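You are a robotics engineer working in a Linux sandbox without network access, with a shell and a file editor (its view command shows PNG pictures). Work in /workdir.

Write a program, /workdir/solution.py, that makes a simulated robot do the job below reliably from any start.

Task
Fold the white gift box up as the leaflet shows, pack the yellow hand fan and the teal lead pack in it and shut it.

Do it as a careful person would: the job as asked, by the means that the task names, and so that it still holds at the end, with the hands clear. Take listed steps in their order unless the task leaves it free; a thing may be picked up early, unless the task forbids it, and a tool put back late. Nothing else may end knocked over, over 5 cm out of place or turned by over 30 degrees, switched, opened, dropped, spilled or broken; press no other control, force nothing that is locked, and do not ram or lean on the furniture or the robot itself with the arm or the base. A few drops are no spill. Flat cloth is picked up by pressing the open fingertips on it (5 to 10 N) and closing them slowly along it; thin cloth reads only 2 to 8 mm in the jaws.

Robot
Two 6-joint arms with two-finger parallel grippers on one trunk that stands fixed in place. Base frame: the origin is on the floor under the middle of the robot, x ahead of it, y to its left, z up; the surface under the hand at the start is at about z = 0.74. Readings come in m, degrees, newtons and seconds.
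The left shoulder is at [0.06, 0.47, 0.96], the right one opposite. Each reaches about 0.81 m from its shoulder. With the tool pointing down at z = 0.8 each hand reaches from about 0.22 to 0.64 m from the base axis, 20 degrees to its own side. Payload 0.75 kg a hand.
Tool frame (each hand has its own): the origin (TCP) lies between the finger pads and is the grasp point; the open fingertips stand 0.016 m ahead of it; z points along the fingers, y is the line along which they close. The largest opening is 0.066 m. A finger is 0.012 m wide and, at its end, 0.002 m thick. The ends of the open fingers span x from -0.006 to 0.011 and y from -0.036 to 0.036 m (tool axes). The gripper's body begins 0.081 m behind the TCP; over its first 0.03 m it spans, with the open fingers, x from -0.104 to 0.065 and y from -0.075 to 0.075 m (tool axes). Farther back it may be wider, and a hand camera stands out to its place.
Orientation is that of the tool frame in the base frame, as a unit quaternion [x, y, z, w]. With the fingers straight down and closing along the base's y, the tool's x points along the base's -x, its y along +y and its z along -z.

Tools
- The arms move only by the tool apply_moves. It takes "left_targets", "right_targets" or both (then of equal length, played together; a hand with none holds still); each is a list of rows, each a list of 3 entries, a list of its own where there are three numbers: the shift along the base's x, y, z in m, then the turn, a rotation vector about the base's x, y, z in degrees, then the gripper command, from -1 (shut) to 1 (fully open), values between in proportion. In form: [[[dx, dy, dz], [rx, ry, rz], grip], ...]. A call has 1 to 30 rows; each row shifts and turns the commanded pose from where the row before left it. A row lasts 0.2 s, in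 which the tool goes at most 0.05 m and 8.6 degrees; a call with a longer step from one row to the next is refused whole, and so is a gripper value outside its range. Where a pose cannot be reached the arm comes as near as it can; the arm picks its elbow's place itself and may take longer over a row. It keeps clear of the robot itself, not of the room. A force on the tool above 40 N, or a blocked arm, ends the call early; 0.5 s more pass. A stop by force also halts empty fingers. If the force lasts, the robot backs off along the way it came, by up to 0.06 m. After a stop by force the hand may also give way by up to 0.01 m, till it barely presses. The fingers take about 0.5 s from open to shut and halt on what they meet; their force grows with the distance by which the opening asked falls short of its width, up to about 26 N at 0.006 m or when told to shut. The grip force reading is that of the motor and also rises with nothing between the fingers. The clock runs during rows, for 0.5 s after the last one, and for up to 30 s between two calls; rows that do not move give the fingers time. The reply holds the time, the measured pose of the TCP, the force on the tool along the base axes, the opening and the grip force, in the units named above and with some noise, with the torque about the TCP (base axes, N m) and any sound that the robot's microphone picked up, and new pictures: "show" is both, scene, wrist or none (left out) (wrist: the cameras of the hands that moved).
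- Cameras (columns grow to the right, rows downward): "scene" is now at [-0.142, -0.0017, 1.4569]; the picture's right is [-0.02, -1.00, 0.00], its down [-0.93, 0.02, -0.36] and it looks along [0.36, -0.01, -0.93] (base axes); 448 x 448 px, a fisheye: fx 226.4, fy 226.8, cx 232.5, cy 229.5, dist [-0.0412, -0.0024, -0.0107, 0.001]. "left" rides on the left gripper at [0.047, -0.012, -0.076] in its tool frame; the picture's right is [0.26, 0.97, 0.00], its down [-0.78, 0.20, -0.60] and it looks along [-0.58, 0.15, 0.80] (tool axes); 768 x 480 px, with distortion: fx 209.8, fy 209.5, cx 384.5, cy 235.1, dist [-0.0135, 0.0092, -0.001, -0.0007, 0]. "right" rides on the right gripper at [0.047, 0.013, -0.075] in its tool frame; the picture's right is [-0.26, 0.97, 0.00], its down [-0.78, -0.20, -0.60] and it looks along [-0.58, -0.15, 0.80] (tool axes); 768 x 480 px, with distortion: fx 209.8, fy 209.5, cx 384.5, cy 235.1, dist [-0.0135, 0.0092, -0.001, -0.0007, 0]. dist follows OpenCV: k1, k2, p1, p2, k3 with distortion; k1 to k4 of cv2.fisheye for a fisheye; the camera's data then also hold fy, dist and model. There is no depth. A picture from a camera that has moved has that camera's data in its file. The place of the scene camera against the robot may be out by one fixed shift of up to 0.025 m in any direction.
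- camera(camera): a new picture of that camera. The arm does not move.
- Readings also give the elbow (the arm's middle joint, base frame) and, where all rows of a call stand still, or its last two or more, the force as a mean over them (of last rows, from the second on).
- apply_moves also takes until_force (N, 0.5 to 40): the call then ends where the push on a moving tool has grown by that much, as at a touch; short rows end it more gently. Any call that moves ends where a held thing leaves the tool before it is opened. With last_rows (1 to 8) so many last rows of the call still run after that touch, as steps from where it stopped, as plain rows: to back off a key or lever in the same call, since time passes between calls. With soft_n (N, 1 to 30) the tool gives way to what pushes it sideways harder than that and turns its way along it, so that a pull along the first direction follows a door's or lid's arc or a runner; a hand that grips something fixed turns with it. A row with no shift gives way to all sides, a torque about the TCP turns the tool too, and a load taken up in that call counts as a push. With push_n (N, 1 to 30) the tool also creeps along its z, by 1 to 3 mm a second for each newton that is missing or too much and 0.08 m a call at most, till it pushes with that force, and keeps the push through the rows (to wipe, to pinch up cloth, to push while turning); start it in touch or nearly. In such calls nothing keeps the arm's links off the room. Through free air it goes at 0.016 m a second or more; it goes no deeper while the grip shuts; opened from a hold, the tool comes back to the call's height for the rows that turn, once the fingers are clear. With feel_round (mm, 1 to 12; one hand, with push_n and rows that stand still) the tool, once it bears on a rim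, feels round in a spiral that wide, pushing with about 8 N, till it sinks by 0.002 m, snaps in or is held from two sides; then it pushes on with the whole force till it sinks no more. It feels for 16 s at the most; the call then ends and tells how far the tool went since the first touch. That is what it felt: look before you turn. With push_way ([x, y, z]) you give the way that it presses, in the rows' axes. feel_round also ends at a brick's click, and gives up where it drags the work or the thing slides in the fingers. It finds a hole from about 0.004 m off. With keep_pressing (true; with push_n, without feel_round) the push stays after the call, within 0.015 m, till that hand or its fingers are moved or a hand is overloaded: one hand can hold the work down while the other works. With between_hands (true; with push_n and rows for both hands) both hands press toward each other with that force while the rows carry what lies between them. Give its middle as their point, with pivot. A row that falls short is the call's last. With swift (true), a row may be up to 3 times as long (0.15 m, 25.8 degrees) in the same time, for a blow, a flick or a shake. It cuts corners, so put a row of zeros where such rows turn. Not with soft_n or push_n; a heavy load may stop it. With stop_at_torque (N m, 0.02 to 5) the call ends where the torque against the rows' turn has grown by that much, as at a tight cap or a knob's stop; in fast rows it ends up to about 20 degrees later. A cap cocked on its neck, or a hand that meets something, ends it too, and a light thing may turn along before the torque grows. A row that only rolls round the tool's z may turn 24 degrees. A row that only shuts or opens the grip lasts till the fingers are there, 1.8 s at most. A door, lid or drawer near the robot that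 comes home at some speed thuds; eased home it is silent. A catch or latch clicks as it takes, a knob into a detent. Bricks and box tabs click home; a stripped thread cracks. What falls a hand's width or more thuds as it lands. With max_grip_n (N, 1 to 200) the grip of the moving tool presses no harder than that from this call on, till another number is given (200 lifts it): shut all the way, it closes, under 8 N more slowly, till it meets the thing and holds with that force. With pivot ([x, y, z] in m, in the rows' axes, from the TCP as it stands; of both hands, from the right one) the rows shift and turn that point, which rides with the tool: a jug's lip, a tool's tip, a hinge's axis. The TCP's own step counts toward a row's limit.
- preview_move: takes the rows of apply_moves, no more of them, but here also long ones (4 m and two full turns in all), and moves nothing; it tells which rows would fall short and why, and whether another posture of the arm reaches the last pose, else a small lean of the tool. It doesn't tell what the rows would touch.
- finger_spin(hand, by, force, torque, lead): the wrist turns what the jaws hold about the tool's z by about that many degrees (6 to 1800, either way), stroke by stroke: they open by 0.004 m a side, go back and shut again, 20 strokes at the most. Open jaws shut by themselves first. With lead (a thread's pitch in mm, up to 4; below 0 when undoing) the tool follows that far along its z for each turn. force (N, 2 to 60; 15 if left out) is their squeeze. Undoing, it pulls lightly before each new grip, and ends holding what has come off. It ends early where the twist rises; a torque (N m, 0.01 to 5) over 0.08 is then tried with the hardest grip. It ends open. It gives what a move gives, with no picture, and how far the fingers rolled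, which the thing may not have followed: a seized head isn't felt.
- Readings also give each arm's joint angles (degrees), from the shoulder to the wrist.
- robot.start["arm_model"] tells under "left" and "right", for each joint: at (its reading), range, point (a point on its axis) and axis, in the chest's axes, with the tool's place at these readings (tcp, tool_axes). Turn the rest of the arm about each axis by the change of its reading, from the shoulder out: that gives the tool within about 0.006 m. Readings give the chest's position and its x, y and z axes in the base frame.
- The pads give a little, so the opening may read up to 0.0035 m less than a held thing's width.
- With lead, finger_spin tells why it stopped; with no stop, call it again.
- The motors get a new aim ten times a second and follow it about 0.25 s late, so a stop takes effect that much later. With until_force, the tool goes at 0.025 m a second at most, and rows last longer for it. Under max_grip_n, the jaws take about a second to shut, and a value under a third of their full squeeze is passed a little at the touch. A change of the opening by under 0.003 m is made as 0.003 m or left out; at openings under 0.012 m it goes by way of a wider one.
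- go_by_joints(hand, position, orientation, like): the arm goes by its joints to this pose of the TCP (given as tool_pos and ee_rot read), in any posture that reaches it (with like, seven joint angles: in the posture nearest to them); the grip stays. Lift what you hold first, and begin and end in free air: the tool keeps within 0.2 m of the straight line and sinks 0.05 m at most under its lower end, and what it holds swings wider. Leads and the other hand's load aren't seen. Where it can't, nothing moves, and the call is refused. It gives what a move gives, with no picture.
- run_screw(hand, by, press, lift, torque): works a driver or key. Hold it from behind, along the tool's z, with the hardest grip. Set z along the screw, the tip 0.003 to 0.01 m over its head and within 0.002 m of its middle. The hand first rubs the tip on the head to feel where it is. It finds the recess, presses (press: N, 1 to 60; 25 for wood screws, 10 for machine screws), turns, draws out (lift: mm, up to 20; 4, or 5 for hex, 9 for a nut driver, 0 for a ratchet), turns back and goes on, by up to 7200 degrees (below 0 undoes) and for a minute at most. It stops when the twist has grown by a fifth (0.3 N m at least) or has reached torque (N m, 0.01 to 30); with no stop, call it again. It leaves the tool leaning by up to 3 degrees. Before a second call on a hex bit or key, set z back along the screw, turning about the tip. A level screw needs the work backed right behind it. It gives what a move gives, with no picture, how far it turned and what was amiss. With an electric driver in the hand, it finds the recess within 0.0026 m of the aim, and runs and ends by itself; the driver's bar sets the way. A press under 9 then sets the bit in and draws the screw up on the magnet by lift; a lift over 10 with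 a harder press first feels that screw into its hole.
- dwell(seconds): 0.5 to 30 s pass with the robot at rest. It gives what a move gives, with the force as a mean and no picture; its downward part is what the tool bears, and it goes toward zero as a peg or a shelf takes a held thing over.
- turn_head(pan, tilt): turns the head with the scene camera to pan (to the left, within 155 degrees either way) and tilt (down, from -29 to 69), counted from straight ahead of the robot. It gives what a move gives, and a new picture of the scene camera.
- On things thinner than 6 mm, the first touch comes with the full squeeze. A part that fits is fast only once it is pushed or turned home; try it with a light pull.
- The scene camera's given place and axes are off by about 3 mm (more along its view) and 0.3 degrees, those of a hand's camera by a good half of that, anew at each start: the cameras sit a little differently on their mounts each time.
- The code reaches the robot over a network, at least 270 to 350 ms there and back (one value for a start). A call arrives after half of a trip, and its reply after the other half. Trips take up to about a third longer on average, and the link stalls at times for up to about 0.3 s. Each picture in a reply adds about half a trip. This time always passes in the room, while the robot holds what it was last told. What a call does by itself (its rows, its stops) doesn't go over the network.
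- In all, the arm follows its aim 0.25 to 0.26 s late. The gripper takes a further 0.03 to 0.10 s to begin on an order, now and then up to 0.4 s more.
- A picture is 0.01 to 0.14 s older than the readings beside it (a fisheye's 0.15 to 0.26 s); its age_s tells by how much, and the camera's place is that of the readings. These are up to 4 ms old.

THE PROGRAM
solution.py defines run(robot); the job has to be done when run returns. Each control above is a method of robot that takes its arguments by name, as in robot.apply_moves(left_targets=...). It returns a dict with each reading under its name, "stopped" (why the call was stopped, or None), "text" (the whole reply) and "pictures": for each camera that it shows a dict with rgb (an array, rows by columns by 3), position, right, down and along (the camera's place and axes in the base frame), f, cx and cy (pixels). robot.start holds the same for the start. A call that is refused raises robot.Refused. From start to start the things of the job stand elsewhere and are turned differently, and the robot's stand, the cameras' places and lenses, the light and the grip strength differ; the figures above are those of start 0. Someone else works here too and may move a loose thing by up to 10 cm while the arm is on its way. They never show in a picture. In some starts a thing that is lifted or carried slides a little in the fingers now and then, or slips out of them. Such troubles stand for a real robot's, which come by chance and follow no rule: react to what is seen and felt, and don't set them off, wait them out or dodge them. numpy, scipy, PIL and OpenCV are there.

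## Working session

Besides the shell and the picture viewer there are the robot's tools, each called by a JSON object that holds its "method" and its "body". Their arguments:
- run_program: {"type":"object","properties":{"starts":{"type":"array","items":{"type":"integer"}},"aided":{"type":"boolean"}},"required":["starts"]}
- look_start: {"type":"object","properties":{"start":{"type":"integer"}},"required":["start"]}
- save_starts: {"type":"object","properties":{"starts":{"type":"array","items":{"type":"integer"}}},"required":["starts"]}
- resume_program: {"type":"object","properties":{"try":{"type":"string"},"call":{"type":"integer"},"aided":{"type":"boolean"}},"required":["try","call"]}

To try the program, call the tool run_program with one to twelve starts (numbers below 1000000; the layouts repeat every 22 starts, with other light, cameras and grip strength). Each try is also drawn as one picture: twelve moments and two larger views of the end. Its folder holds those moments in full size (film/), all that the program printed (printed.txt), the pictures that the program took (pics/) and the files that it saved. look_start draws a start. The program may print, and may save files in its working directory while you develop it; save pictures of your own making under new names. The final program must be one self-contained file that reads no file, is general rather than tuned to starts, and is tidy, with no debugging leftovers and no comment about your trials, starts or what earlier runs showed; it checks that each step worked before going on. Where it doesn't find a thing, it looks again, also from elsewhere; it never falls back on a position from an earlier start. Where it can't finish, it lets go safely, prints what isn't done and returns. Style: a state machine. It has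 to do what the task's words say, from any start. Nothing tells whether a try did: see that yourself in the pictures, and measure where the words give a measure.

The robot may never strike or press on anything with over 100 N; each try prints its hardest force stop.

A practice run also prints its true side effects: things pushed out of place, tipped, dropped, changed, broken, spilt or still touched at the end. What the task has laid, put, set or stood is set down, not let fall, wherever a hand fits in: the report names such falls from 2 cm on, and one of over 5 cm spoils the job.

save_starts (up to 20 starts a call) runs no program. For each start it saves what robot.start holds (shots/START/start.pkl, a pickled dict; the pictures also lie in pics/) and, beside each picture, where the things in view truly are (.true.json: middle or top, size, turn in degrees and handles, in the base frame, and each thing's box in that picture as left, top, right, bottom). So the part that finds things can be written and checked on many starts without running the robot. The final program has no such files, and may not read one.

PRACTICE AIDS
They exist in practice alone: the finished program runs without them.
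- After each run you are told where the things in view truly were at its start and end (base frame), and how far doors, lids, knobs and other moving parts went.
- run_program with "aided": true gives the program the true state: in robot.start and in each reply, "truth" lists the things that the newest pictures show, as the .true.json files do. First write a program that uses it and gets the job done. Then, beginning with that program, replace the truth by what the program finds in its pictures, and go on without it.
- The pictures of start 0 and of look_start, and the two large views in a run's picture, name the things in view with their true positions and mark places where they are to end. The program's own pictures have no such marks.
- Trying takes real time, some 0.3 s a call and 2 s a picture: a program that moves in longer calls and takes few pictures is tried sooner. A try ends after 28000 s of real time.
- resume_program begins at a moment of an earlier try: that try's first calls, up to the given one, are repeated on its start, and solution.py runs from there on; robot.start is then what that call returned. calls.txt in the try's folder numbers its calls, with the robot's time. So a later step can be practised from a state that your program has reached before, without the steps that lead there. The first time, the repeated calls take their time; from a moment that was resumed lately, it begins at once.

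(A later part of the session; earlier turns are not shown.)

```bash
cd /workdir; cat dev/p1_arm.py dev/p2_box.py
```

```text
"""Fold the white gift box, pack the hand fan and the lead pack in it, and shut it."""
import re
from functools import partial

import cv2
import numpy as np
from scipy.spatial.transform import Rotation

# ---------------------------------------------------------------- geometry and kinematics
# Lengths are in mm and angles in degrees throughout; only the robot's own calls use metres.

HANDS = ('left', 'right')
SIDE = {'left': 1, 'right': -1}
OTHER = {'left': 'right', 'right': 'left'}
TABLE = 740.0
UP = np.array([0.0, 0.0, 1.0])
TIP = np.array([2.5, 0.0, 16.0])            # middle of the shut fingertips in the tool frame
UPPER_ARM = np.array([59.55, 0.0, 300.0])
FOREARM, WRIST = 300.0, 199.8
SPIN_LIMIT = 172


def sin(a):
    return np.sin(np.radians(a))


def cos(a):
    return np.cos(np.radians(a))


def atan2(y, x):
    return np.degrees(np.arctan2(y, x))


def wrap(a):
    return (a + 180) % 360 - 180


def unit(v):
    v = np.asarray(v, float)
    return v / (np.linalg.norm(v, axis=-1, keepdims=True) + 1e-12)


def rot_x(a):
    return np.array([[1, 0, 0], [0, cos(a), -sin(a)], [0, sin(a), cos(a)]])


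def rot_y(a):
    return np.array([[cos(a), 0, sin(a)], [0, 1, 0], [-sin(a), 0, cos(a)]])


def rot_z(a):
    return np.array([[cos(a), -sin(a), 0], [sin(a), cos(a), 0], [0, 0, 1]])


def to_matrix(v):
    return Rotation.from_rotvec(v, degrees=True).as_matrix()


def to_vector(R):
    return Rotation.from_matrix(R).as_rotvec(degrees=True)


def tool_axes(along, closing):
    """Tool orientation with the fingers along one direction and closing as near as can be along another."""
    z = unit(along)
    y = unit(closing - z * np.dot(closing, z))
    return np.array([np.cross(y, z), y, z]).T


def shoulder(hand):
    return np.array([60.0, 470.0 * SIDE[hand], 960.0])


def chain(hand, q):
    """Elbow, wrist, tool orientation and the six joint axes."""
    s = SIDE[hand]
    waist = rot_z(-s * q[0])
    upper = waist @ rot_y(q[1])
    fore = upper @ rot_y(q[2])
    rolled = fore @ rot_z(-s * q[3])
    R = rolled @ rot_y(q[4]) @ rot_z(-s * q[5])
    elbow = shoulder(hand) + upper @ UPPER_ARM
    axes = [-s * UP, waist[:, 1], waist[:, 1], -s * fore[:, 2], rolled[:, 1], -s * R[:, 2]]
    return elbow, elbow + fore[:, 2] * FOREARM, R, axes


def forward(hand, q):
    _, wrist, R, _ = chain(hand, q)
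    return wrist + R[:, 2] * WRIST, R


def inverse(hand, p, R, near=None):
    """Joint angles for a TCP pose, with the wrist bent as at `near` or else down; None if it is out of reach."""
    s = SIDE[hand]
    w = p - R[:, 2] * WRIST - shoulder(hand)
    upper, offset = np.linalg.norm(UPPER_ARM), atan2(UPPER_ARM[0], UPPER_ARM[2])
    c = (w @ w - upper ** 2 - FOREARM ** 2) / (2 * upper * FOREARM)
    if abs(c) > 1:
        return None
    bend, waist = np.degrees(np.arccos(c)), atan2(w[1], w[0])
    lift = atan2(np.hypot(w[0], w[1]), w[2]) - atan2(FOREARM * sin(bend), upper + FOREARM * c) - offset
    M = (rot_z(waist) @ rot_y(lift + bend + offset)).T @ R
    pitch = np.degrees(np.arccos(np.clip(M[2, 2], -1, 1)))
    roll, spin = -s * atan2(M[1, 2], M[0, 2]), -s * atan2(M[2, 1], -M[2, 0])
    arm = [-s * waist, lift, bend + offset]
    postures = [np.array(arm + [roll, pitch, spin]), np.array(arm + [wrap(roll + 180), -pitch, wrap(spin + 180)])]
    return postures[0] if near is None else min(postures, key=lambda q: np.abs(wrap(q - near)).sum())


def motor_aim(hand, q, lean):
    """The aim under which the soft joints come to rest at q; lean (-1 to 1) is the way each one last turned."""
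    elbow, wrist, R, axes = chain(hand, q)
    origins = [shoulder(hand)] * 2 + [elbow] + [wrist] * 3
    weights = (((origins[0] + elbow) / 2, 7.8, 2), ((elbow + wrist) / 2, 7.8, 3), (wrist + R[:, 2] * 80, 8.8, 6))
    load = np.array([sum(axes[j] @ np.cross(at - origins[j], -UP) * n for at, n, upto in weights if j < upto)
                     for j in range(6)]) / 1000
    friction = np.array([0.11, 0.15 + 0.14 * abs(load[1]), 0.33, 0.13, 0.23, 0.18])
    return q + friction * lean - load * [0, 0.19, 0.13, 0.6, 0.3, 0]


# ---------------------------------------------------------------- the box
# Box frame: origin under the middle of the floor, x toward the lid, y to the left.

CARD = 1.5
HALF_W, HALF_L, HEIGHT = 53.5, 118.2, 75.0


def _panels():
    """name -> (parent, point on the hinge, way the flat panel runs from the hinge, outline)."""
    def both(half):
        return half + [(x, -y) for x, y in half[::-1]]

    ear = [(126.5, 116), (124.5, 139), (112.5, 164), (58, 164), (55.3, 160), (55.3, 116)]
    wing = [(229, 110), (204, 175.5), (175, 175.5), (158, 165), (146, 152), (136, 137), (131, 123), (129.5, 110)]
    panels = {
        'floor': (None, (0, 0), (0, 0), both([(-53.5, 118.2), (53.5, 118.2)])),
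        'front': ('floor', (-53.5, 0), (-1, 0), both([(-128.5, 116), (-53.5, 116)])),
        'back': ('floor', (53.5, 0), (1, 0), both([(53.5, 116), (128.5, 116)])),
        'lid': ('back', (128.5, 0), (1, 0), both([(128.5, 110), (233, 110)])),
        'flap': ('lid', (233, 0), (1, 0), both([(233, 106.5), (281, 106.5), (296, 100), (302.5, 85)])),
    }
    for hand, s in SIDE.items():
        for name, parent, y, outline in (
                ('front ear', 'front', 116, [(-x, y) for x, y in ear]),
                ('back ear', 'back', 116, ear),
                ('wing', 'lid', 110, wing),
                ('outer', 'floor', 118.2, [(-54, 118.2), (-54, 193.3), (54, 193.3), (54, 118.2)]),
                ('top', hand + ' outer', 193.3, [(-51.5, 193.3), (-51.5, 198), (51.5, 198), (51.5, 193.3)]),
                ('inner', hand + ' top', 198, [(-51, 198), (-48.5, 271.5), (48.5, 271.5), (51, 198)])):
            panels[hand + ' ' + name] = (parent, (0, s * y), (0, s), [(x, s * y) for x, y in outline])
    return {name: (parent, np.array([*hinge, 0.0]), np.array([*out, 0.0]), np.array(outline, float))
            for name, (parent, hinge, out, outline) in panels.items()}


PANELS = _panels()
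NAMES = list(PANELS)
FOLDS = NAMES[1:]


def _edge_samples():
    """Points along the panels' edges: panel number, place, outward direction and whether it is a cut edge."""
    rows = []
    for i, (parent, hinge, out, outline) in enumerate(PANELS.values()):
        children = [p for p in PANELS.values() if p[0] == NAMES[i]]
        for a, b in zip(outline, np.roll(outline, -1, axis=0)):
            length = np.linalg.norm(b - a)
            normal = unit([b[1] - a[1], a[0] - b[0]])
            normal *= np.sign(normal @ (a - outline.mean(0)))
            if length < 10:
                continue
            for t in np.arange(3, length - 2, 5) / length:
                at = a + t * (b - a)
                crease = any(abs((at - h[:2]) @ o[:2]) < 0.5 and o.any() for _, h, o, _ in children + [PANELS[NAMES[i]]])
                notch = at[0] < -128 and abs(at[1]) < 12
                tab = abs(at[1]) > 271 and 17 < abs(at[0]) < 39
                if not notch and not tab:
                    rows.append((i, *at, *normal, not crease))
    rows = np.array(rows)
    flat = np.zeros((len(rows), 1))
    return rows[:, 0].astype(int), np.c_[rows[:, 1:3], flat], np.c_[rows[:, 3:5], flat], rows[:, 5] > 0


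EDGE_PANEL, EDGE_AT, EDGE_OUT, EDGE_CUT = _edge_samples()


def lineage(name):
    return [name] + lineage(PANELS[name][0]) if name else []


CARRIES = np.array([[fold in lineage(name) for fold in FOLDS] for name in NAMES])


class Box:
    """Where the box lies (x, y, yaw) and how far each crease is folded."""

    def __init__(self, place, folds=None):
        self.place = np.array(place, float)
        self.folds = dict(folds or dict.fromkeys(FOLDS, 0.0))

    def copy(self):
        return Box(self.place, self.folds)

    @property
    def axes(self):
        return rot_z(self.place[2])

    def point(self, x, y, z):
        return self.axes @ [x, y, z] + [self.place[0], self.place[1], TABLE]

    def local(self, p):
        return (p - self.point(0, 0, 0)) @ self.axes

    def frames(self):
        """name -> (R, t) that takes a point of the flat blank's middle plane to the room."""
        frames = {'floor': (self.axes, self.point(0, 0, CARD / 2))}
        for name in FOLDS:
            parent, hinge, out, _ = PANELS[name]
            R, t = frames[parent]
            turn = (rot_y(-out[0] * self.folds[name]) if out[0] else rot_x(out[1] * self.folds[name]))
            frames[name] = (R @ turn, t + R @ (hinge - turn @ hinge))
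        return frames


def first_hit(frames, origin, through):
    """How far each ray from origin goes till it meets card, as a share of the way to its point `through`."""
    nearest = np.full(len(through), np.inf)
    for name, (R, t) in frames.items():
        start, way = (origin - t) @ R, (through - origin) @ R
        share = -start[2] / np.where(np.abs(way[:, 2]) < 1e-9, 1e-9, way[:, 2])
        at = start[:2] + share[:, None] * way[:, :2]
        outline = PANELS[name][3]
        side = np.roll(outline, -1, axis=0) - outline
        cross = side[:, 0] * (at[:, 1:] - outline[:, 1]) - side[:, 1] * (at[:, :1] - outline[:, 0])
        inside = ((cross >= 0).all(1) | (cross <= 0).all(1)) & (share > 0)
        nearest = np.where(inside, np.minimum(nearest, share), nearest)
    return nearest
```

```bash
cd /workdir; cat dev/p4_move.py dev/p5_hands.py
```

```text
# ---------------------------------------------------------------- moving

class Trouble(Exception):
    """A step did not go as it should."""


class Pose:
    """Middle of the fingertips, tool axes, opening of the jaws, and the force that the tips are to exert."""

    def __init__(self, tip, axes, gap=0.0, force=(0, 0, 0)):
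        self.tip, self.axes, self.gap, self.force = np.array(tip, float), axes, gap, np.array(force, float)

    def but(self, by=(0, 0, 0), **changes):
        pose = Pose(**{**vars(self), **changes})
        pose.tip = pose.tip + by
        return pose

    def toward(self, goal, share):
        turn = to_matrix(to_vector(goal.axes @ self.axes.T) * share)
        return Pose(self.tip + (goal.tip - self.tip) * share, turn @ self.axes,
                    self.gap + (goal.gap - self.gap) * share, self.force + (goal.force - self.force) * share)

    def joints(self, hand, near=None):
        return inverse(hand, self.tip - self.axes @ TIP, self.axes, near)


def levers(hand, q):
    """Torque about each joint (N m) for each newton at the fingertips."""
    elbow, wrist, R, axes = chain(hand, q)
    tip = wrist + R @ (TIP + [0, 0, WRIST])
    return np.cross(axes, tip - np.array([shoulder(hand)] * 2 + [elbow] + [wrist] * 3)) / 1000


class Arms:
    """Moves the fingertips to true poses, allowing for the soft joints and the errors of their readings."""

    STIFFNESS = np.radians([43, 265, 227, 10, 37, 10])      # N m a degree
    FRICTION = np.array([0.1, 4.6, 1.3, 0.04, 0.15, 0.04])  # N m

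    def __init__(self, robot):
        self.robot, self.reply, self.sight = robot, robot.start, Sight()
        self.aim, self.goal, self.lean, self.clicks = {}, {}, {}, 0
        self.trim = {hand: np.zeros(6) for hand in HANDS}
        for hand in HANDS:
            self.take_over(hand, self.gap(hand))

    def call(self, control, **arguments):
        reply = getattr(self.robot, control)(**arguments)
        self.reply = {**self.reply, 'pictures': {}, **reply}
        self.clicks += sum(line.count('click') for line in reply['text'].splitlines() if line.startswith('heard'))
        return self.reply

    def read_pose(self, hand):
        return np.array(self.reply[hand + '_tool_pos']) * 1000, Rotation.from_quat(self.reply[hand + '_ee_rot']).as_matrix()

    def offsets(self, hand):
        return self.sight.error[hand][:6]

    def joints(self, hand):
        q = joint_readings(self.reply, hand)
        exact = inverse(hand, *self.read_pose(hand), q)
        return (q if exact is None or np.abs(exact - q).max() > 2 else exact) + self.offsets(hand)

    def gap(self, hand):
        return self.reply[hand + '_width'] * 1000

    def pose(self, hand):
        p, R = forward(hand, self.joints(hand))
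        return Pose(p + R @ TIP, R, self.gap(hand))

    def felt(self, hand):
        """The force that the fingertips exert, from how far the joints have given way."""
        q = self.joints(hand) - self.offsets(hand)
        aim = inverse(hand, *self.aim[hand], q)
        torque = (aim - self.trim[hand] - motor_aim(hand, q, self.lean[hand])) * self.STIFFNESS
        return np.linalg.lstsq(levers(hand, q) / self.FRICTION[:, None], torque / self.FRICTION, rcond=None)[0]

    def take_over(self, hand, gap):
        self.aim[hand], self.goal[hand], self.lean[hand] = self.read_pose(hand), self.pose(hand).but(gap=gap), np.zeros(6)

    def solve(self, hand, pose, near):
        """The joint angles for a pose that are next to `near`, with the wrist's spin kept off its stop."""
        q = pose.joints(hand, near)
        if q is None:
            raise Trouble(f'the {hand} hand cannot reach {pose.tip.round()}')
        q[5] = np.clip(near[5] + wrap(q[5] - near[5]), *(self.offsets(hand)[5] + np.array([-1, 1]) * SPIN_LIMIT))
        return q

    def goal_joints(self, hand):
        return self.solve(hand, self.goal[hand], self.joints(hand))

    def jump(self, hand, pose):
        """Goes to a pose by the joints, which also puts the robot's aim and ours in step again."""
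        q = self.solve(hand, pose, self.joints(hand))
        self.aim[hand] = p, R = self._aim(hand, pose, q)
        self.call('go_by_joints', hand=hand, position=(p / 1000).tolist(), orientation=Rotation.from_matrix(R).as_quat().tolist(),
                  like=np.insert(q - self.offsets(hand), 2, 0).tolist())
        self.goal[hand] = pose

    def _aim(self, hand, pose, q):
        aim = motor_aim(hand, q - self.offsets(hand), self.lean[hand]) + self.trim[hand]
        return forward(hand, aim + levers(hand, q) @ pose.force / self.STIFFNESS)

    def _row(self, hand, pose, q):
        """The row that takes the aim on to pose, and the joints there."""
        after = self.solve(hand, pose, q)
        self.lean[hand] = np.clip(self.lean[hand] + (after - q) / 0.04, -1, 1)
        p, R = self._aim(hand, pose, after)
        shift, turn = p - self.aim[hand][0], to_vector(R @ self.aim[hand][1].T)
        if np.linalg.norm(shift) + np.linalg.norm(turn) < 1e-6:
            shift, turn = np.zeros(3), np.zeros(3)
        share = min(1, 49 / (np.linalg.norm(shift) + 1e-9), 8.5 / (np.linalg.norm(turn) + 1e-9))
        self.aim[hand] = (self.aim[hand][0] + shift * share, to_matrix(turn * share) @ self.aim[hand][1])
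        return [(shift * share / 1000).tolist(), (turn * share).tolist(), float(np.clip(pose.gap / 33 - 1, -1, 1))], after

    def _steps(self, paths, step, turn):
        """The poses of each hand from row to row."""
        paths = {hand: [self.goal[hand]] + (path if isinstance(path, list) else [path]) for hand, path in paths.items()}
        steps = []
        for i in range(1, max(map(len, paths.values()))):
            legs = {hand: (path[min(i, len(path)) - 1], path[min(i, len(path) - 1)]) for hand, path in paths.items()}
            count = 1 + int(max(max(np.linalg.norm(b.tip - a.tip) / step, np.linalg.norm(b.force - a.force) / 4,
                                    np.linalg.norm(to_vector(b.axes @ a.axes.T)) / turn) for a, b in legs.values()) - 1e-6)
            steps += [{hand: a.toward(b, k / count) for hand, (a, b) in legs.items()} for k in range(1, count + 1)]
        return steps

    def move(self, paths, step=30, turn=7, rest=0, show='none', sliding=False, **options):
        """Takes each hand in paths through its poses, by at most step mm and turn degrees in 0.2 s.

        One jolt on the way is borne with. With sliding, card may also slip out of the jaws."""
        steps, jolts = self._steps(paths, step, turn), 0
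        steps += steps[-1:] * rest
        while steps:
            targets = {}
            for hand in paths:
                q, targets[hand + '_targets'] = self.goal_joints(hand), []
                for poses in steps[:30]:
                    row, q = self._row(hand, poses[hand], q)
                    targets[hand + '_targets'].append(row)
                    self.goal[hand] = poses[hand]
            self.call('apply_moves', show=show if len(steps) <= 30 else 'none', **targets, **options)
            why = self.reply['stopped'] or ('a pose is out of reach' if 'out of reach' in self.reply['text'] else '')
            if not why:
                steps = steps[30:]
                continue
            self.recover(paths)
            jolts += 'force' in why
            row = re.search(r'row (\d+)', why)
            if not row or not (sliding if 'left the tool' in why else 'force' in why and jolts < 2):
                raise Trouble(why)
            steps = steps[min(int(row.group(1)), len(steps) - 1):]

    def recover(self, moved):
        """After a stop, which makes both arms go slack: those that moved stay put, the other takes up its goal again."""
        goals = {hand: self.pose(hand).but(gap=self.goal[hand].gap) if hand in moved else self.goal[hand] for hand in HANDS}
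        for hand in sorted(HANDS, key=lambda hand: hand in moved):
            self.jump(hand, goals[hand])

    def shortfall(self, hand):
        return self.goal_joints(hand) - self.joints(hand)

    def settle(self, *hands):
        """In free air: nudges the joints that friction has caught off their goal, and learns what they still fall short by."""
        caught = [hand for hand in hands if np.linalg.norm(self.goal[hand].tip - self.pose(hand).tip) > 3]
        for hand in caught:
            short = self.shortfall(hand)
            self.lean[hand] = np.where(np.abs(short) > 0.12, np.sign(short), self.lean[hand])
        if caught:
            self.move({hand: self.goal[hand] for hand in caught}, rest=2)
        for hand in hands:
            self.trim[hand] = self.trim[hand] + 0.7 * np.clip(self.shortfall(hand), -0.5, 0.5)

    def view(self, camera):
        if camera not in self.reply['pictures']:
            self.call('camera', camera=camera)
        view = View(camera, self.reply)
        view.locate(self.sight.error[camera])
        return view


# ---------------------------------------------------------------- working on the box
# Places and directions are given in the box's frame for the left hand, and mirrored for the right.

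X, Y = np.array([1.0, 0.0, 0.0]), np.array([0.0, 1.0, 0.0])
OPEN = 66.0


def lean(inward=0, ahead=0):
    """The way the fingers point: down, but turned toward the other hand and toward the lid."""
    return rot_x(-inward) @ rot_y(-ahead) @ -UP


def arc(hinge, out, angle, radius):
    """The point at that radius on a panel that lay along `out` and has been folded up by angle."""
    return hinge + (out * cos(angle) + UP * sin(angle)) * radius


def stretched(hand, pose):
    q = pose.joints(hand)
    return q is None or q[2] < 34 or q[1] > 66


def within_reach(hand, pose, least=0, about=None):
    """The pose with the hand leaning back toward the shoulder as far as the arm needs, if need be about one axis only."""
    axis = unit(np.cross(UP, shoulder(hand) - pose.tip))
    axis = axis if about is None else about * np.sign(about @ axis)
    poses = [pose.but(axes=to_matrix(axis * angle) @ pose.axes) for angle in range(least, 36)]
    return next((near for near in poses if not stretched(hand, near)), poses[-1])


class Hands(Arms):
    """Poses and small moves at the box."""

    def __init__(self, robot):
        super().__init__(robot)
        self.box, self.places = None, {}
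        self.headroom = 120.0

    def mirror(self, hand):
        return self.box.axes * [1, SIDE[hand], 1]

    def local(self, hand, point):
        return self.box.local(point) * [1, SIDE[hand], 1]

    def at(self, hand, point, along=-UP, closing=Y, gap=0, finger=0, force=(0, 0, 0), frame=None):
        """A pose with the point between the fingertips, or at the one on the side `finger` (1 or -1) of closing."""
        R, origin = frame or (self.box.axes, self.box.point(0, 0, 0))
        M = R * [1, SIDE[hand], 1]
        axes = tool_axes(M @ along, M @ closing * SIDE[hand])
        return Pose(origin + M @ point - axes[:, 1] * SIDE[hand] * finger * gap / 2, axes, gap, self.mirror(hand) @ force)

    def overhead(self, hand, pose):
        """The pose raised over everything on the table, and drawn in as far as the arm needs."""
        pose = pose.but(tip=[*pose.tip[:2], max(pose.tip[2], TABLE + self.headroom)], force=(0, 0, 0))
        nearer = (pose.but(unit(shoulder(hand) - pose.tip) * [mm, mm, 0]) for mm in range(0, 300, 8))
        return next((near for near in nearer if not stretched(hand, near)), pose)

    def travel(self, goals):
        """Takes each hand up, across by its joints, and down to its goal."""
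        paths = {}
        for hand, goal in goals.items():
            ends = [self.overhead(hand, pose) for pose in (self.goal[hand], goal)]
            a, b = (pose.joints(hand) for pose in ends)
            paths[hand] = [ends[0]]
            for share in np.linspace(0, 1, 5)[1:]:
                p, R = forward(hand, a + (b - a) * share)
                paths[hand].append(self.overhead(hand, Pose(p + R @ TIP, R, goal.gap)))
            paths[hand].append(goal)
        self.move(paths, step=45, turn=8.3)
        self.settle(*goals)

    def aside(self, hand):
        """A pose out of the other hand's way, with the box in the camera's view."""
        x, y, _ = self.box.place
        frame = (np.eye(3), np.array([x, y if y * SIDE[hand] > 0 else 0, TABLE]))
        return self.at(hand, [10, 200, self.headroom + 20], lean(10), Y - 0.15 * X, OPEN, frame=frame)

    def hold(self, hand, pose, brace=(0, 0, 0)):
        """Presses the box on the table with the shut fingertips; brace is a side force against the other hand's."""
        self.travel({hand: pose.but(8 * UP)})
        self.move({hand: [pose, pose.but(force=-13 * UP), pose.but(force=self.mirror(hand) @ brace - 13 * UP)]}, step=4)

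    def let_go(self, hand):
        """Lifts a hand that holds the box down and takes it aside."""
        pose = self.pose(hand).but(gap=self.goal[hand].gap)
        self.move({hand: [pose, pose.but(15 * UP), self.overhead(hand, pose)]})
        self.travel({hand: self.aside(hand)})

    def scoop(self, hand, hinge, out, length, tilt=8, depth=24):
        """Lifts a flat panel by its edge with the pad of one open finger, and pinches it upright.

        Gives a maker of poses for that finger on the panel's arc. A try that slips leaves the edge a
        little raised, which gives the next one a better purchase."""
        def finger(angle, radius, push=0, down=0, gap=OPEN, tilt=tilt):
            force = -arc(0, out, angle, push) - down * UP
            pose = self.at(hand, arc(centre, out, angle, radius), -arc(0, out, 90 - tilt, 1), out, gap, 1, force)
            return within_reach(hand, pose, about=pose.axes[:, 1])

        for _ in range(4):
            centre = np.array([*hinge, 0.0])
            self.travel({hand: finger(0, length + 3.5).but(8 * UP)})
            self.move({hand: [finger(0, length + 3.5), finger(0, length + 3.5, down=2.5), finger(0, length, 4, 2)]}, step=4, rest=2)
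            pose = self.pose(hand)
            touch = self.local(hand, pose.tip + pose.axes[:, 1] * SIDE[hand] * OPEN / 2) - centre
            self.note('edge', touch)
            centre = centre + touch @ UP * UP + np.clip(touch @ out - length, -2, 2) * out
            self.move({hand: [finger(0, length, 3.5, 1)] + [finger(angle, length, 3) for angle in (0, 3, 15, 27, 39, 51, 63)]})
            self.move({hand: [finger(72, length - 4), finger(80, length - 24), finger(83, length - depth, gap=26)]}, step=10, rest=1)
            self.move({hand: finger(87, length - depth, gap=0, tilt=3)}, step=10, rest=3)
            if self.gap(hand) > 0.4:
                return finger
            self.note('MISSED')
        raise Trouble(f'the {hand} hand could not lift a panel off the table')

    def look(self, cameras, doubt=None, place=(20, 20, 8)):
        """Fits the box's place, and the folds named in doubt, to new pictures."""
        views = [self.view(camera) for camera in cameras]
        return self.sight.fit(views, self.box, (25, 15, 8, 4, 3), place, doubt)

    def note(self, *what):
        pass
```

```bash
cd /workdir; cat dev/p6_job.py
```

```text
# ---------------------------------------------------------------- the job

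SIDE_HINGE = np.array([0, HALF_L, CARD / 2])
PRESS = CARD + 1.5      # height of fingertips that rest on the flat card
TWIST = {'back': 157, 'front': 133}
MIDDLE = np.array([290.0, 0, 0])
WORK_X = 390.0      # the box stands this far ahead, so that the front wall clears the robot's trunk


class Job(Hands):

    def survey(self):
        for hand in HANDS:
            self.jump(hand, Pose([330, SIDE[hand] * 330, 960], rot_z(-SIDE[hand] * 45) @ tool_axes(-UP, Y), OPEN))
        self.call('turn_head', pan=0, tilt=62)
        views = [self.view(camera) for camera in ('scene',) + HANDS]
        overviews = list(views)
        views = views[:1]
        self.box = find_blank(views[0])
        middle = np.clip(self.box.place[1], -60, 60)
        for x, y, z, inward, ahead, spin in ((330, 200, 900, 0, 0, 80), (420, 130, 880, 35, 20, 40),
                                             (380, 130, 860, 10, -10, 0), (310, 130, 850, 30, 0, 50)):
            self.move({hand: Pose([x, middle + s * y, z], rot_x(-s * inward) @ rot_y(-ahead) @ rot_z(-s * spin) @ tool_axes(-UP, Y), OPEN)
                       for hand, s in SIDE.items()}, rest=1, show='wrist')
            views += [self.view(hand) for hand in HANDS]
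        for hand in HANDS:
            own = [view for view in views if view.name == hand]
            self.sight.fingertips[hand] = (own[0], fingertip_pixels(own))
        self.sight.fit(views, self.box, (40, 30, 20, 12, 6, 3, 3), learn=True)
        for hand in HANDS:
            self.goal[hand] = self.pose(hand).but(gap=OPEN)
        for view in overviews:
            view.locate(self.sight.error[view.name])
        for thing in THINGS:
            found = (find_thing(thing, view) for view in overviews)
            self.places[thing] = next((place for place in found if place is not None), None)

    def crease_wing(self, hand):
        """Scoops a wing off the table and irons it onto the lid, so that it stands up by itself."""
        finger = self.scoop(hand, (190, 110), Y, 65.5)
        self.move({hand: [finger(88, 42, gap=30)] + [finger(angle, 42, gap=36) for angle in (100, 120, 140, 158)] + [finger(172, 42, down=3, gap=36)]}, step=12, rest=1)
        self.move({hand: [finger(*at, gap=50) for at in ((150, 46), (125, 62), (105, 85), (85, 105))]}, step=20, rest=2)
        self.box.folds[hand + ' wing'] = 92

    def wing_grip(self, hand, back=0, lid=0, wing=88, gap=0, out=0, force=(0, 0, 0), place=None):
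        """The pose that holds a wing, with the back wall at one angle and the lid at another to the table."""
        box = Box(self.box.place if place is None else place, {**self.box.folds, 'back': back, 'lid': lid - back, hand + ' wing': wing})
        along = -X * sin(6) - Y * cos(6)
        self.shape = box
        return self.at(hand, [181, 135, 0] - along * out, along, -UP, gap, 0, force, box.frames()[hand + ' wing'])

    def pinch_wing(self, hand, back=0, lid=0):
        self.travel({hand: self.wing_grip(hand, back, lid, 88, 50, 55)})
        self.move({hand: [self.wing_grip(hand, back, lid, 88, 50), self.wing_grip(hand, back, lid)]}, step=15, rest=3)
        if self.gap(hand) < 0.4:
            raise Trouble(f'the {hand} wing is not in the jaws')

    def release_wing(self, hand, back=0, lid=0):
        self.move({hand: [self.wing_grip(hand, back, lid, 88, 40), self.wing_grip(hand, back, lid, 88, 40, 45)]}, step=15)

    def carry(self, hand, place, back=0, lid=0):
        places = [self.box.place + (np.array(place) - self.box.place) * share for share in np.linspace(0, 1, 5)]
        self.move({hand: [self.wing_grip(hand, back, lid, place=p) for p in places]}, step=10, turn=3, rest=1)
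        self.box.place = places[-1]

    def hold_blank(self, hand):
        """Holds the flat blank down by its back wall, as near to the middle as the arm reaches."""
        poses = [within_reach(hand, self.at(hand, [x, y, PRESS]), 26) for x, y in ((70, 30), (70, 65), (70, 100), (20, 100))]
        self.hold(hand, next((pose for pose in poses if not stretched(hand, pose)), poses[-1]))

    def wings(self):
        hand = min(HANDS, key=lambda hand: np.linalg.norm(self.wing_grip(hand).tip - shoulder(hand)))
        other = self.far = OTHER[hand]
        self.travel({hand: self.aside(hand)})
        self.hold_blank(other)
        self.crease_wing(hand)
        self.pinch_wing(hand)
        self.let_go(other)
        self.carry(hand, MIDDLE)
        self.release_wing(hand)
        self.look([other])
        self.hold_blank(hand)
        self.crease_wing(other)

    def back_wall(self):
        hand, other = self.far, OTHER[self.far]

        def grip(back, lid, wing, bend=0, press=0):
            force = (UP * cos(back) - X * sin(back)) * bend - arc(0, X, back, press)
            return self.wing_grip(hand, back, lid, wing, force=force)

        def presser(back, lid):
            return self.at(other, arc(arc(np.array([HALF_W, 70, CARD + 2]), X, back, HEIGHT), X, lid, 12), lean(14))

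        self.pinch_wing(hand)
        self.hold(other, self.at(other, [-6, 25, PRESS], lean(14)))
        for p in [grip(20, 20, 70, 1), grip(45, 42, 45, 1), grip(65, 45, 35, 1.5), grip(45, 5, 35), grip(45, -5, 40),
                  grip(70, 0, 50, 2, 2), grip(92, 5, 60, 2.5, 2), grip(106, 10, 70, 2.5, 2)]:
            self.move({hand: p}, step=8, turn=4, rest=1)
        self.move({other: [self.pose(other).but(gap=0), presser(150, 26).but(95 * UP)]})
        self.move({hand: [grip(130, 18, 80, 2, 1), grip(150, 26, 88, 2.5)]}, step=8, turn=4)
        self.move({other: presser(150, 26).but(4 * UP)}, rest=1)
        for down in (6, 12, 18):
            self.move({hand: grip(164, 31, 88, 1), other: presser(164, 31).but(force=-down * UP)}, step=6, rest=2)
        self.move({hand: grip(155, 28, 88, 2), other: presser(150, 26).but(20 * UP)})
        self.travel({other: self.aside(other)})
        self.move({hand: [grip(145, 22, 88, 1.8), grip(120, 12, 88, 1), grip(88, 3, 88)]}, step=10, rest=1)
        self.carry(hand, [WORK_X + 8, 0, 0], 82, 3)
        self.move({hand: grip(86, 3, 88)}, step=10, rest=1)
        self.release_wing(hand, 86, 3)
        self.headroom = 175
        self.travel({hand: self.aside(hand) for hand in HANDS})
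        self.box.folds.update({'back': 85, 'lid': -80, 'left back ear': -22, 'right back ear': -22})
        self.look(HANDS, {'back': 8, 'lid': 8, 'left wing': 8, 'right wing': 8, 'left back ear': 10, 'right back ear': 10})

    def front_wall(self):
        hand, other = 'right', 'left'
        self.hold(other, self.at(other, [40, 36, PRESS], lean(10, 2), -X), -2 * X)
        self.scoop(hand, (-53.5, 55), -X, 75, tilt=5)

        def pusher(angle, y=76, radius=56, down=0):
            self.shape = Box(self.box.place, {**self.box.folds, 'front': min(angle, 165)})
            point = arc(np.array([-53.5, y, 0]), -X, angle, radius) - arc(0, -X, angle + 90, 2)
            return self.at(hand, point, lean(8, 12), -X, 30, 1, -down * UP)

        self.move({hand: [pusher(86, 55), pusher(86)] + [pusher(angle) for angle in (100, 120, 140, 155)] + [pusher(166, down=7)]}, step=10, rest=1)
        for down in (12, 18):
            self.move({hand: pusher(166, down=down)}, rest=2)
        self.move({hand: [pusher(145), pusher(120), pusher(95), pusher(85, radius=95)]}, step=12)
        self.box.folds.update({'front': 84, 'left front ear': -25, 'right front ear': -25})
        self.travel({hand: self.aside(hand)})
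        self.let_go(other)
        self.look(HANDS, {'front': 8, 'back': 8, 'lid': 8, **{f'{h} {w} ear': 10 for h in HANDS for w in ('front', 'back')}})

    def ear_grip(self, hand, wall, ear, slant=88, gap=0, out=0, force=(0, 0, 0)):
        """The pose that holds an ear from above, with the ear and its wall at these angles."""
        s = 1 if wall == 'back' else -1
        self.shape = Box(self.box.place, {**self.box.folds, wall: slant, f'{hand} {wall} ear': ear})
        along = -s * X * cos(12) - Y * sin(12)
        point = np.array([s * (HALF_W + 49), 149, 0]) + s * X * out
        return self.at(hand, point, along, -UP * s, gap, 0, force, self.shape.frames()[f'{hand} {wall} ear'])

    def ears(self, wall):
        """Pinches both ears of a wall from above and twists them in."""
        slant, rest = self.box.folds[wall], 0.59 * (TWIST[wall] - 12)

        def grip(hand, *angles, **more):
            return self.ear_grip(hand, wall, *angles, **more)

        start = {hand: self.box.folds[f'{hand} {wall} ear'] for hand in HANDS}
        self.travel({hand: grip(hand, start[hand], slant, 36, 45) for hand in HANDS})
        self.move({hand: [grip(hand, start[hand], slant, 36), grip(hand, start[hand], slant)] for hand in HANDS}, step=12, rest=3)
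        if min(map(self.gap, HANDS)) < 0.4:
            raise Trouble(f'an ear of the {wall} wall is not in the jaws')
        self.move({hand: [grip(hand, ear) for ear in np.linspace(start[hand], 80, 8)[1:]] for hand in HANDS}, rest=1)
        for hand in HANDS:
            self.move({hand: [grip(hand, ear) for ear in np.linspace(80, TWIST[wall], 5)[1:]]}, rest=1)
            self.move({hand: [grip(hand, ear) for ear in np.linspace(TWIST[wall], rest, 4)[1:]]})
        self.move({hand: [grip(hand, rest, gap=22), grip(hand, rest, gap=22, out=45)] for hand in HANDS}, step=15, rest=1)
        self.travel({hand: self.aside(hand) for hand in HANDS})
        self.box.folds.update({f'{hand} {wall} ear': rest for hand in HANDS})
        self.look(HANDS, {'front': 8, 'back': 8, 'lid': 8, **{f'{h} {w} ear': 10 for h in HANDS for w in ('front', 'back')}})

    def squeeze_front_ears(self):
        """Straddles the front wall and its ears with both hands, and squeezes the ears flat against it."""
        def jaws(x, y, gap, z=48):
            return {hand: self.at(hand, [x, y, z], lean(8), -X, gap, 1) for hand in HANDS}

        def both(*steps):
            return {hand: [step[hand] for step in steps] for hand in HANDS}

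        self.travel(jaws(-64, 158, 38))
        self.move(both(jaws(-64, 125, 38), jaws(-58, 98, 32), jaws(-55, 90, 11)), step=8, rest=3)
        self.move(both(jaws(-55, 98, 30), jaws(-55, 125, 32), jaws(-58, 150, 38)), step=8, rest=1)
        self.travel({hand: self.aside(hand) for hand in HANDS})
        self.box.folds.update({hand + ' front ear': 88 for hand in HANDS})
        self.look(HANDS, {'front': 8, 'back': 8, 'lid': 8, **{f'{h} {w} ear': 10 for h in HANDS for w in ('front', 'back')}})

    def side_pose(self, hand, outer, top, inner, radius, gap=0, tool=None, finger=0, off=0, ahead=4, force=(0, 0, 0)):
        """A pose at the inner side wall, with the outer wall, the top strip and the inner wall at these angles to the table."""
        self.shape = Box(self.box.place, {**self.box.folds, hand + ' outer': outer, hand + ' top': top - outer, hand + ' inner': inner - top})
        point = arc(arc(arc(SIDE_HINGE, Y, outer, 75.1), Y, top, 4.7), Y, inner, radius) - arc(0, Y, inner + 90, off)
        tool = inner if tool is None else tool
        return self.at(hand, point, X * sin(ahead) - arc(0, Y, tool, 1), -arc(0, Y, tool + 90, 1), gap, finger, force)

    def crease_side(self, hand):
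        """Creases the top of a side wall.

        The inner crease is the weaker one, so the jaws clamp it flat while the other is folded."""
        at = partial(self.side_pose, hand)
        self.scoop(hand, (0, 198), Y, 73.5, tilt=5, depth=64)
        self.move({hand: [at(*angles, 9) for angles in ((20, 28, 88), (45, 50, 89), (70, 72, 90), (89, 89, 90))]}, step=10, rest=1)
        self.move({hand: [at(89, 89, 90, radius, 14, finger=-1, off=1) for radius in (9, -6)]}, step=6, rest=1)
        self.move({hand: at(88, 90, 90, -6)}, rest=3)
        self.move({hand: [at(outer, tool, tool, -6) for outer, tool in ((65, 92), (40, 96), (20, 100), (7, 104))]}, step=8, rest=1)
        self.move({hand: [at(outer, tool, tool, -6) for outer, tool in ((25, 104), (42, 107), (58, 114), (42, 106))] + [at(42, 106, 106, -6, 20)]}, step=8, rest=1)
        self.move({hand: at(38, 104, 100, 95, 36)}, step=15, rest=1)

    def square_back(self, hand):
        """Holds the back wall upright, and the box down, by an ear."""
        slant, ear = self.box.folds['back'], self.box.folds[hand + ' back ear']
        self.travel({hand: self.ear_grip(hand, 'back', ear, slant, 36, 45)})
        self.move({hand: [self.ear_grip(hand, 'back', ear, slant, 36), self.ear_grip(hand, 'back', ear, slant)]}, step=12, rest=3)
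        self.move({hand: self.ear_grip(hand, 'back', 86, 88.5, force=-2 * UP)}, step=4, turn=3, rest=1)
        self.move({hand: self.pose(hand).but(gap=0, force=self.mirror(hand) @ (-1.5 * Y - 13 * UP))}, rest=1)

    def roll_side(self, hand, square):
        """Raises the outer wall with one finger, and with the other rolls the inner wall over the ears into the box."""
        def lifting(outer, radius=64, tool=35):
            self.shape = Box(self.box.place, {**self.box.folds, hand + ' outer': max(outer, 30), hand + ' top': 51, hand + ' inner': 14})
            point = arc(SIDE_HINGE, Y, outer, radius) - arc(0, Y, outer + 90, 1)
            return self.at(hand, point, -arc(0, Y, tool, 1), -arc(0, Y, tool + 90, 1), OPEN, 1)

        def rolling(inner, tool, radius, ahead):
            tip = self.local(hand, self.side_pose(hand, 90, 170, inner, radius, off=0.75).tip)
            return self.side_pose(hand, 90, 170, inner, radius, (119 - tip[1]) / sin(tool), tool, -1, 0.75, ahead, -0.5 * Y)

        self.move({hand: [self.side_pose(hand, 30, 81, 95, 105, 40, 60, 0, 25, 0), lifting(22, 140), lifting(12, 115)]}, step=20)
        self.move({hand: [lifting(17, 72), lifting(42, 66)]}, step=8, rest=1)
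        if square:
            self.let_go(OTHER[hand])
            self.look([OTHER[hand]], {'front': 8, 'back': 8, 'lid': 8, OTHER[hand] + ' back ear': 8, OTHER[hand] + ' front ear': 8})
            self.square_back(OTHER[hand])
        self.move({hand: [lifting(65), lifting(80), lifting(90, tool=40)]}, step=8, rest=1)
        for step in ((165, 42, 24, 0), (185, 50, 27, 4), (210, 64, 32, 9), (235, 80, 36, 15), (252, 88, 38, 15), (261, 90, 38, 15)):
            self.move({hand: rolling(*step)}, step=6, turn=4, rest=1, sliding=True)

    def seat_side(self, hand):
        """Squeezes the double wall and wipes down along it, which sets its tabs in the floor's slots.

        Unless they click home with that, the fingertips press on the wall's top."""
        def straddle(z, gap, down=0):
            return self.at(hand, [0, 116, z], lean(0, 15), Y, gap, 0, -down * UP)

        def on_top(z, down=0):
            return self.at(hand, [0, 113.5, z], lean(-10, 15), X, force=-down * UP)

        clicks = self.clicks
        for grip in (14, 18):
            self.move({hand: straddle(42, 14)}, sliding=True)
            self.move({hand: straddle(42, 0)}, rest=6, sliding=True, max_grip_n=grip)
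            self.move({hand: [straddle(42, 0, 12), straddle(28, 0, 12)]}, step=3, rest=1, sliding=True)
            self.move({hand: self.pose(hand).but(gap=15)}, rest=2, sliding=True, max_grip_n=200)
            if self.clicks > clicks:
                return self.move({hand: straddle(110, 20)}, step=15)
        self.move({hand: [straddle(100, 18), on_top(100), on_top(86)]}, step=20)
        self.settle(hand)
        for down in (8, 15, 22):
            self.move({hand: [on_top(78), on_top(78, down)] if down == 8 else on_top(78, down)}, step=4, rest=1)
            if self.clicks > clicks:
                return self.move({hand: [on_top(78), on_top(110)]}, step=15)
        raise Trouble(f'the {hand} side wall did not click')

    def side(self, hand, first):
        other = OTHER[hand]
        self.hold(other, self.at(other, [0, 45, PRESS], lean(10), -X), -1.5 * Y)
        self.crease_side(hand)
        self.roll_side(hand, first)
        self.seat_side(hand)
        self.box.folds.update({f'{hand} {panel}': 90 for panel in ('outer', 'top', 'inner', 'front ear', 'back ear')}, front=90, back=90)
        if first:
            self.move({other: [self.ear_grip(other, 'back', 86, 90, gap, out) for gap, out in ((0, 0), (22, 0), (22, 45))]}, step=15)
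        else:
            self.move({other: [self.pose(other).but(gap=0), self.pose(other).but(15 * UP, gap=0)]})
        self.travel({hand: self.aside(hand) for hand in HANDS})
        self.look(HANDS, {'lid': 8, 'left wing': 8, 'right wing': 8})
```

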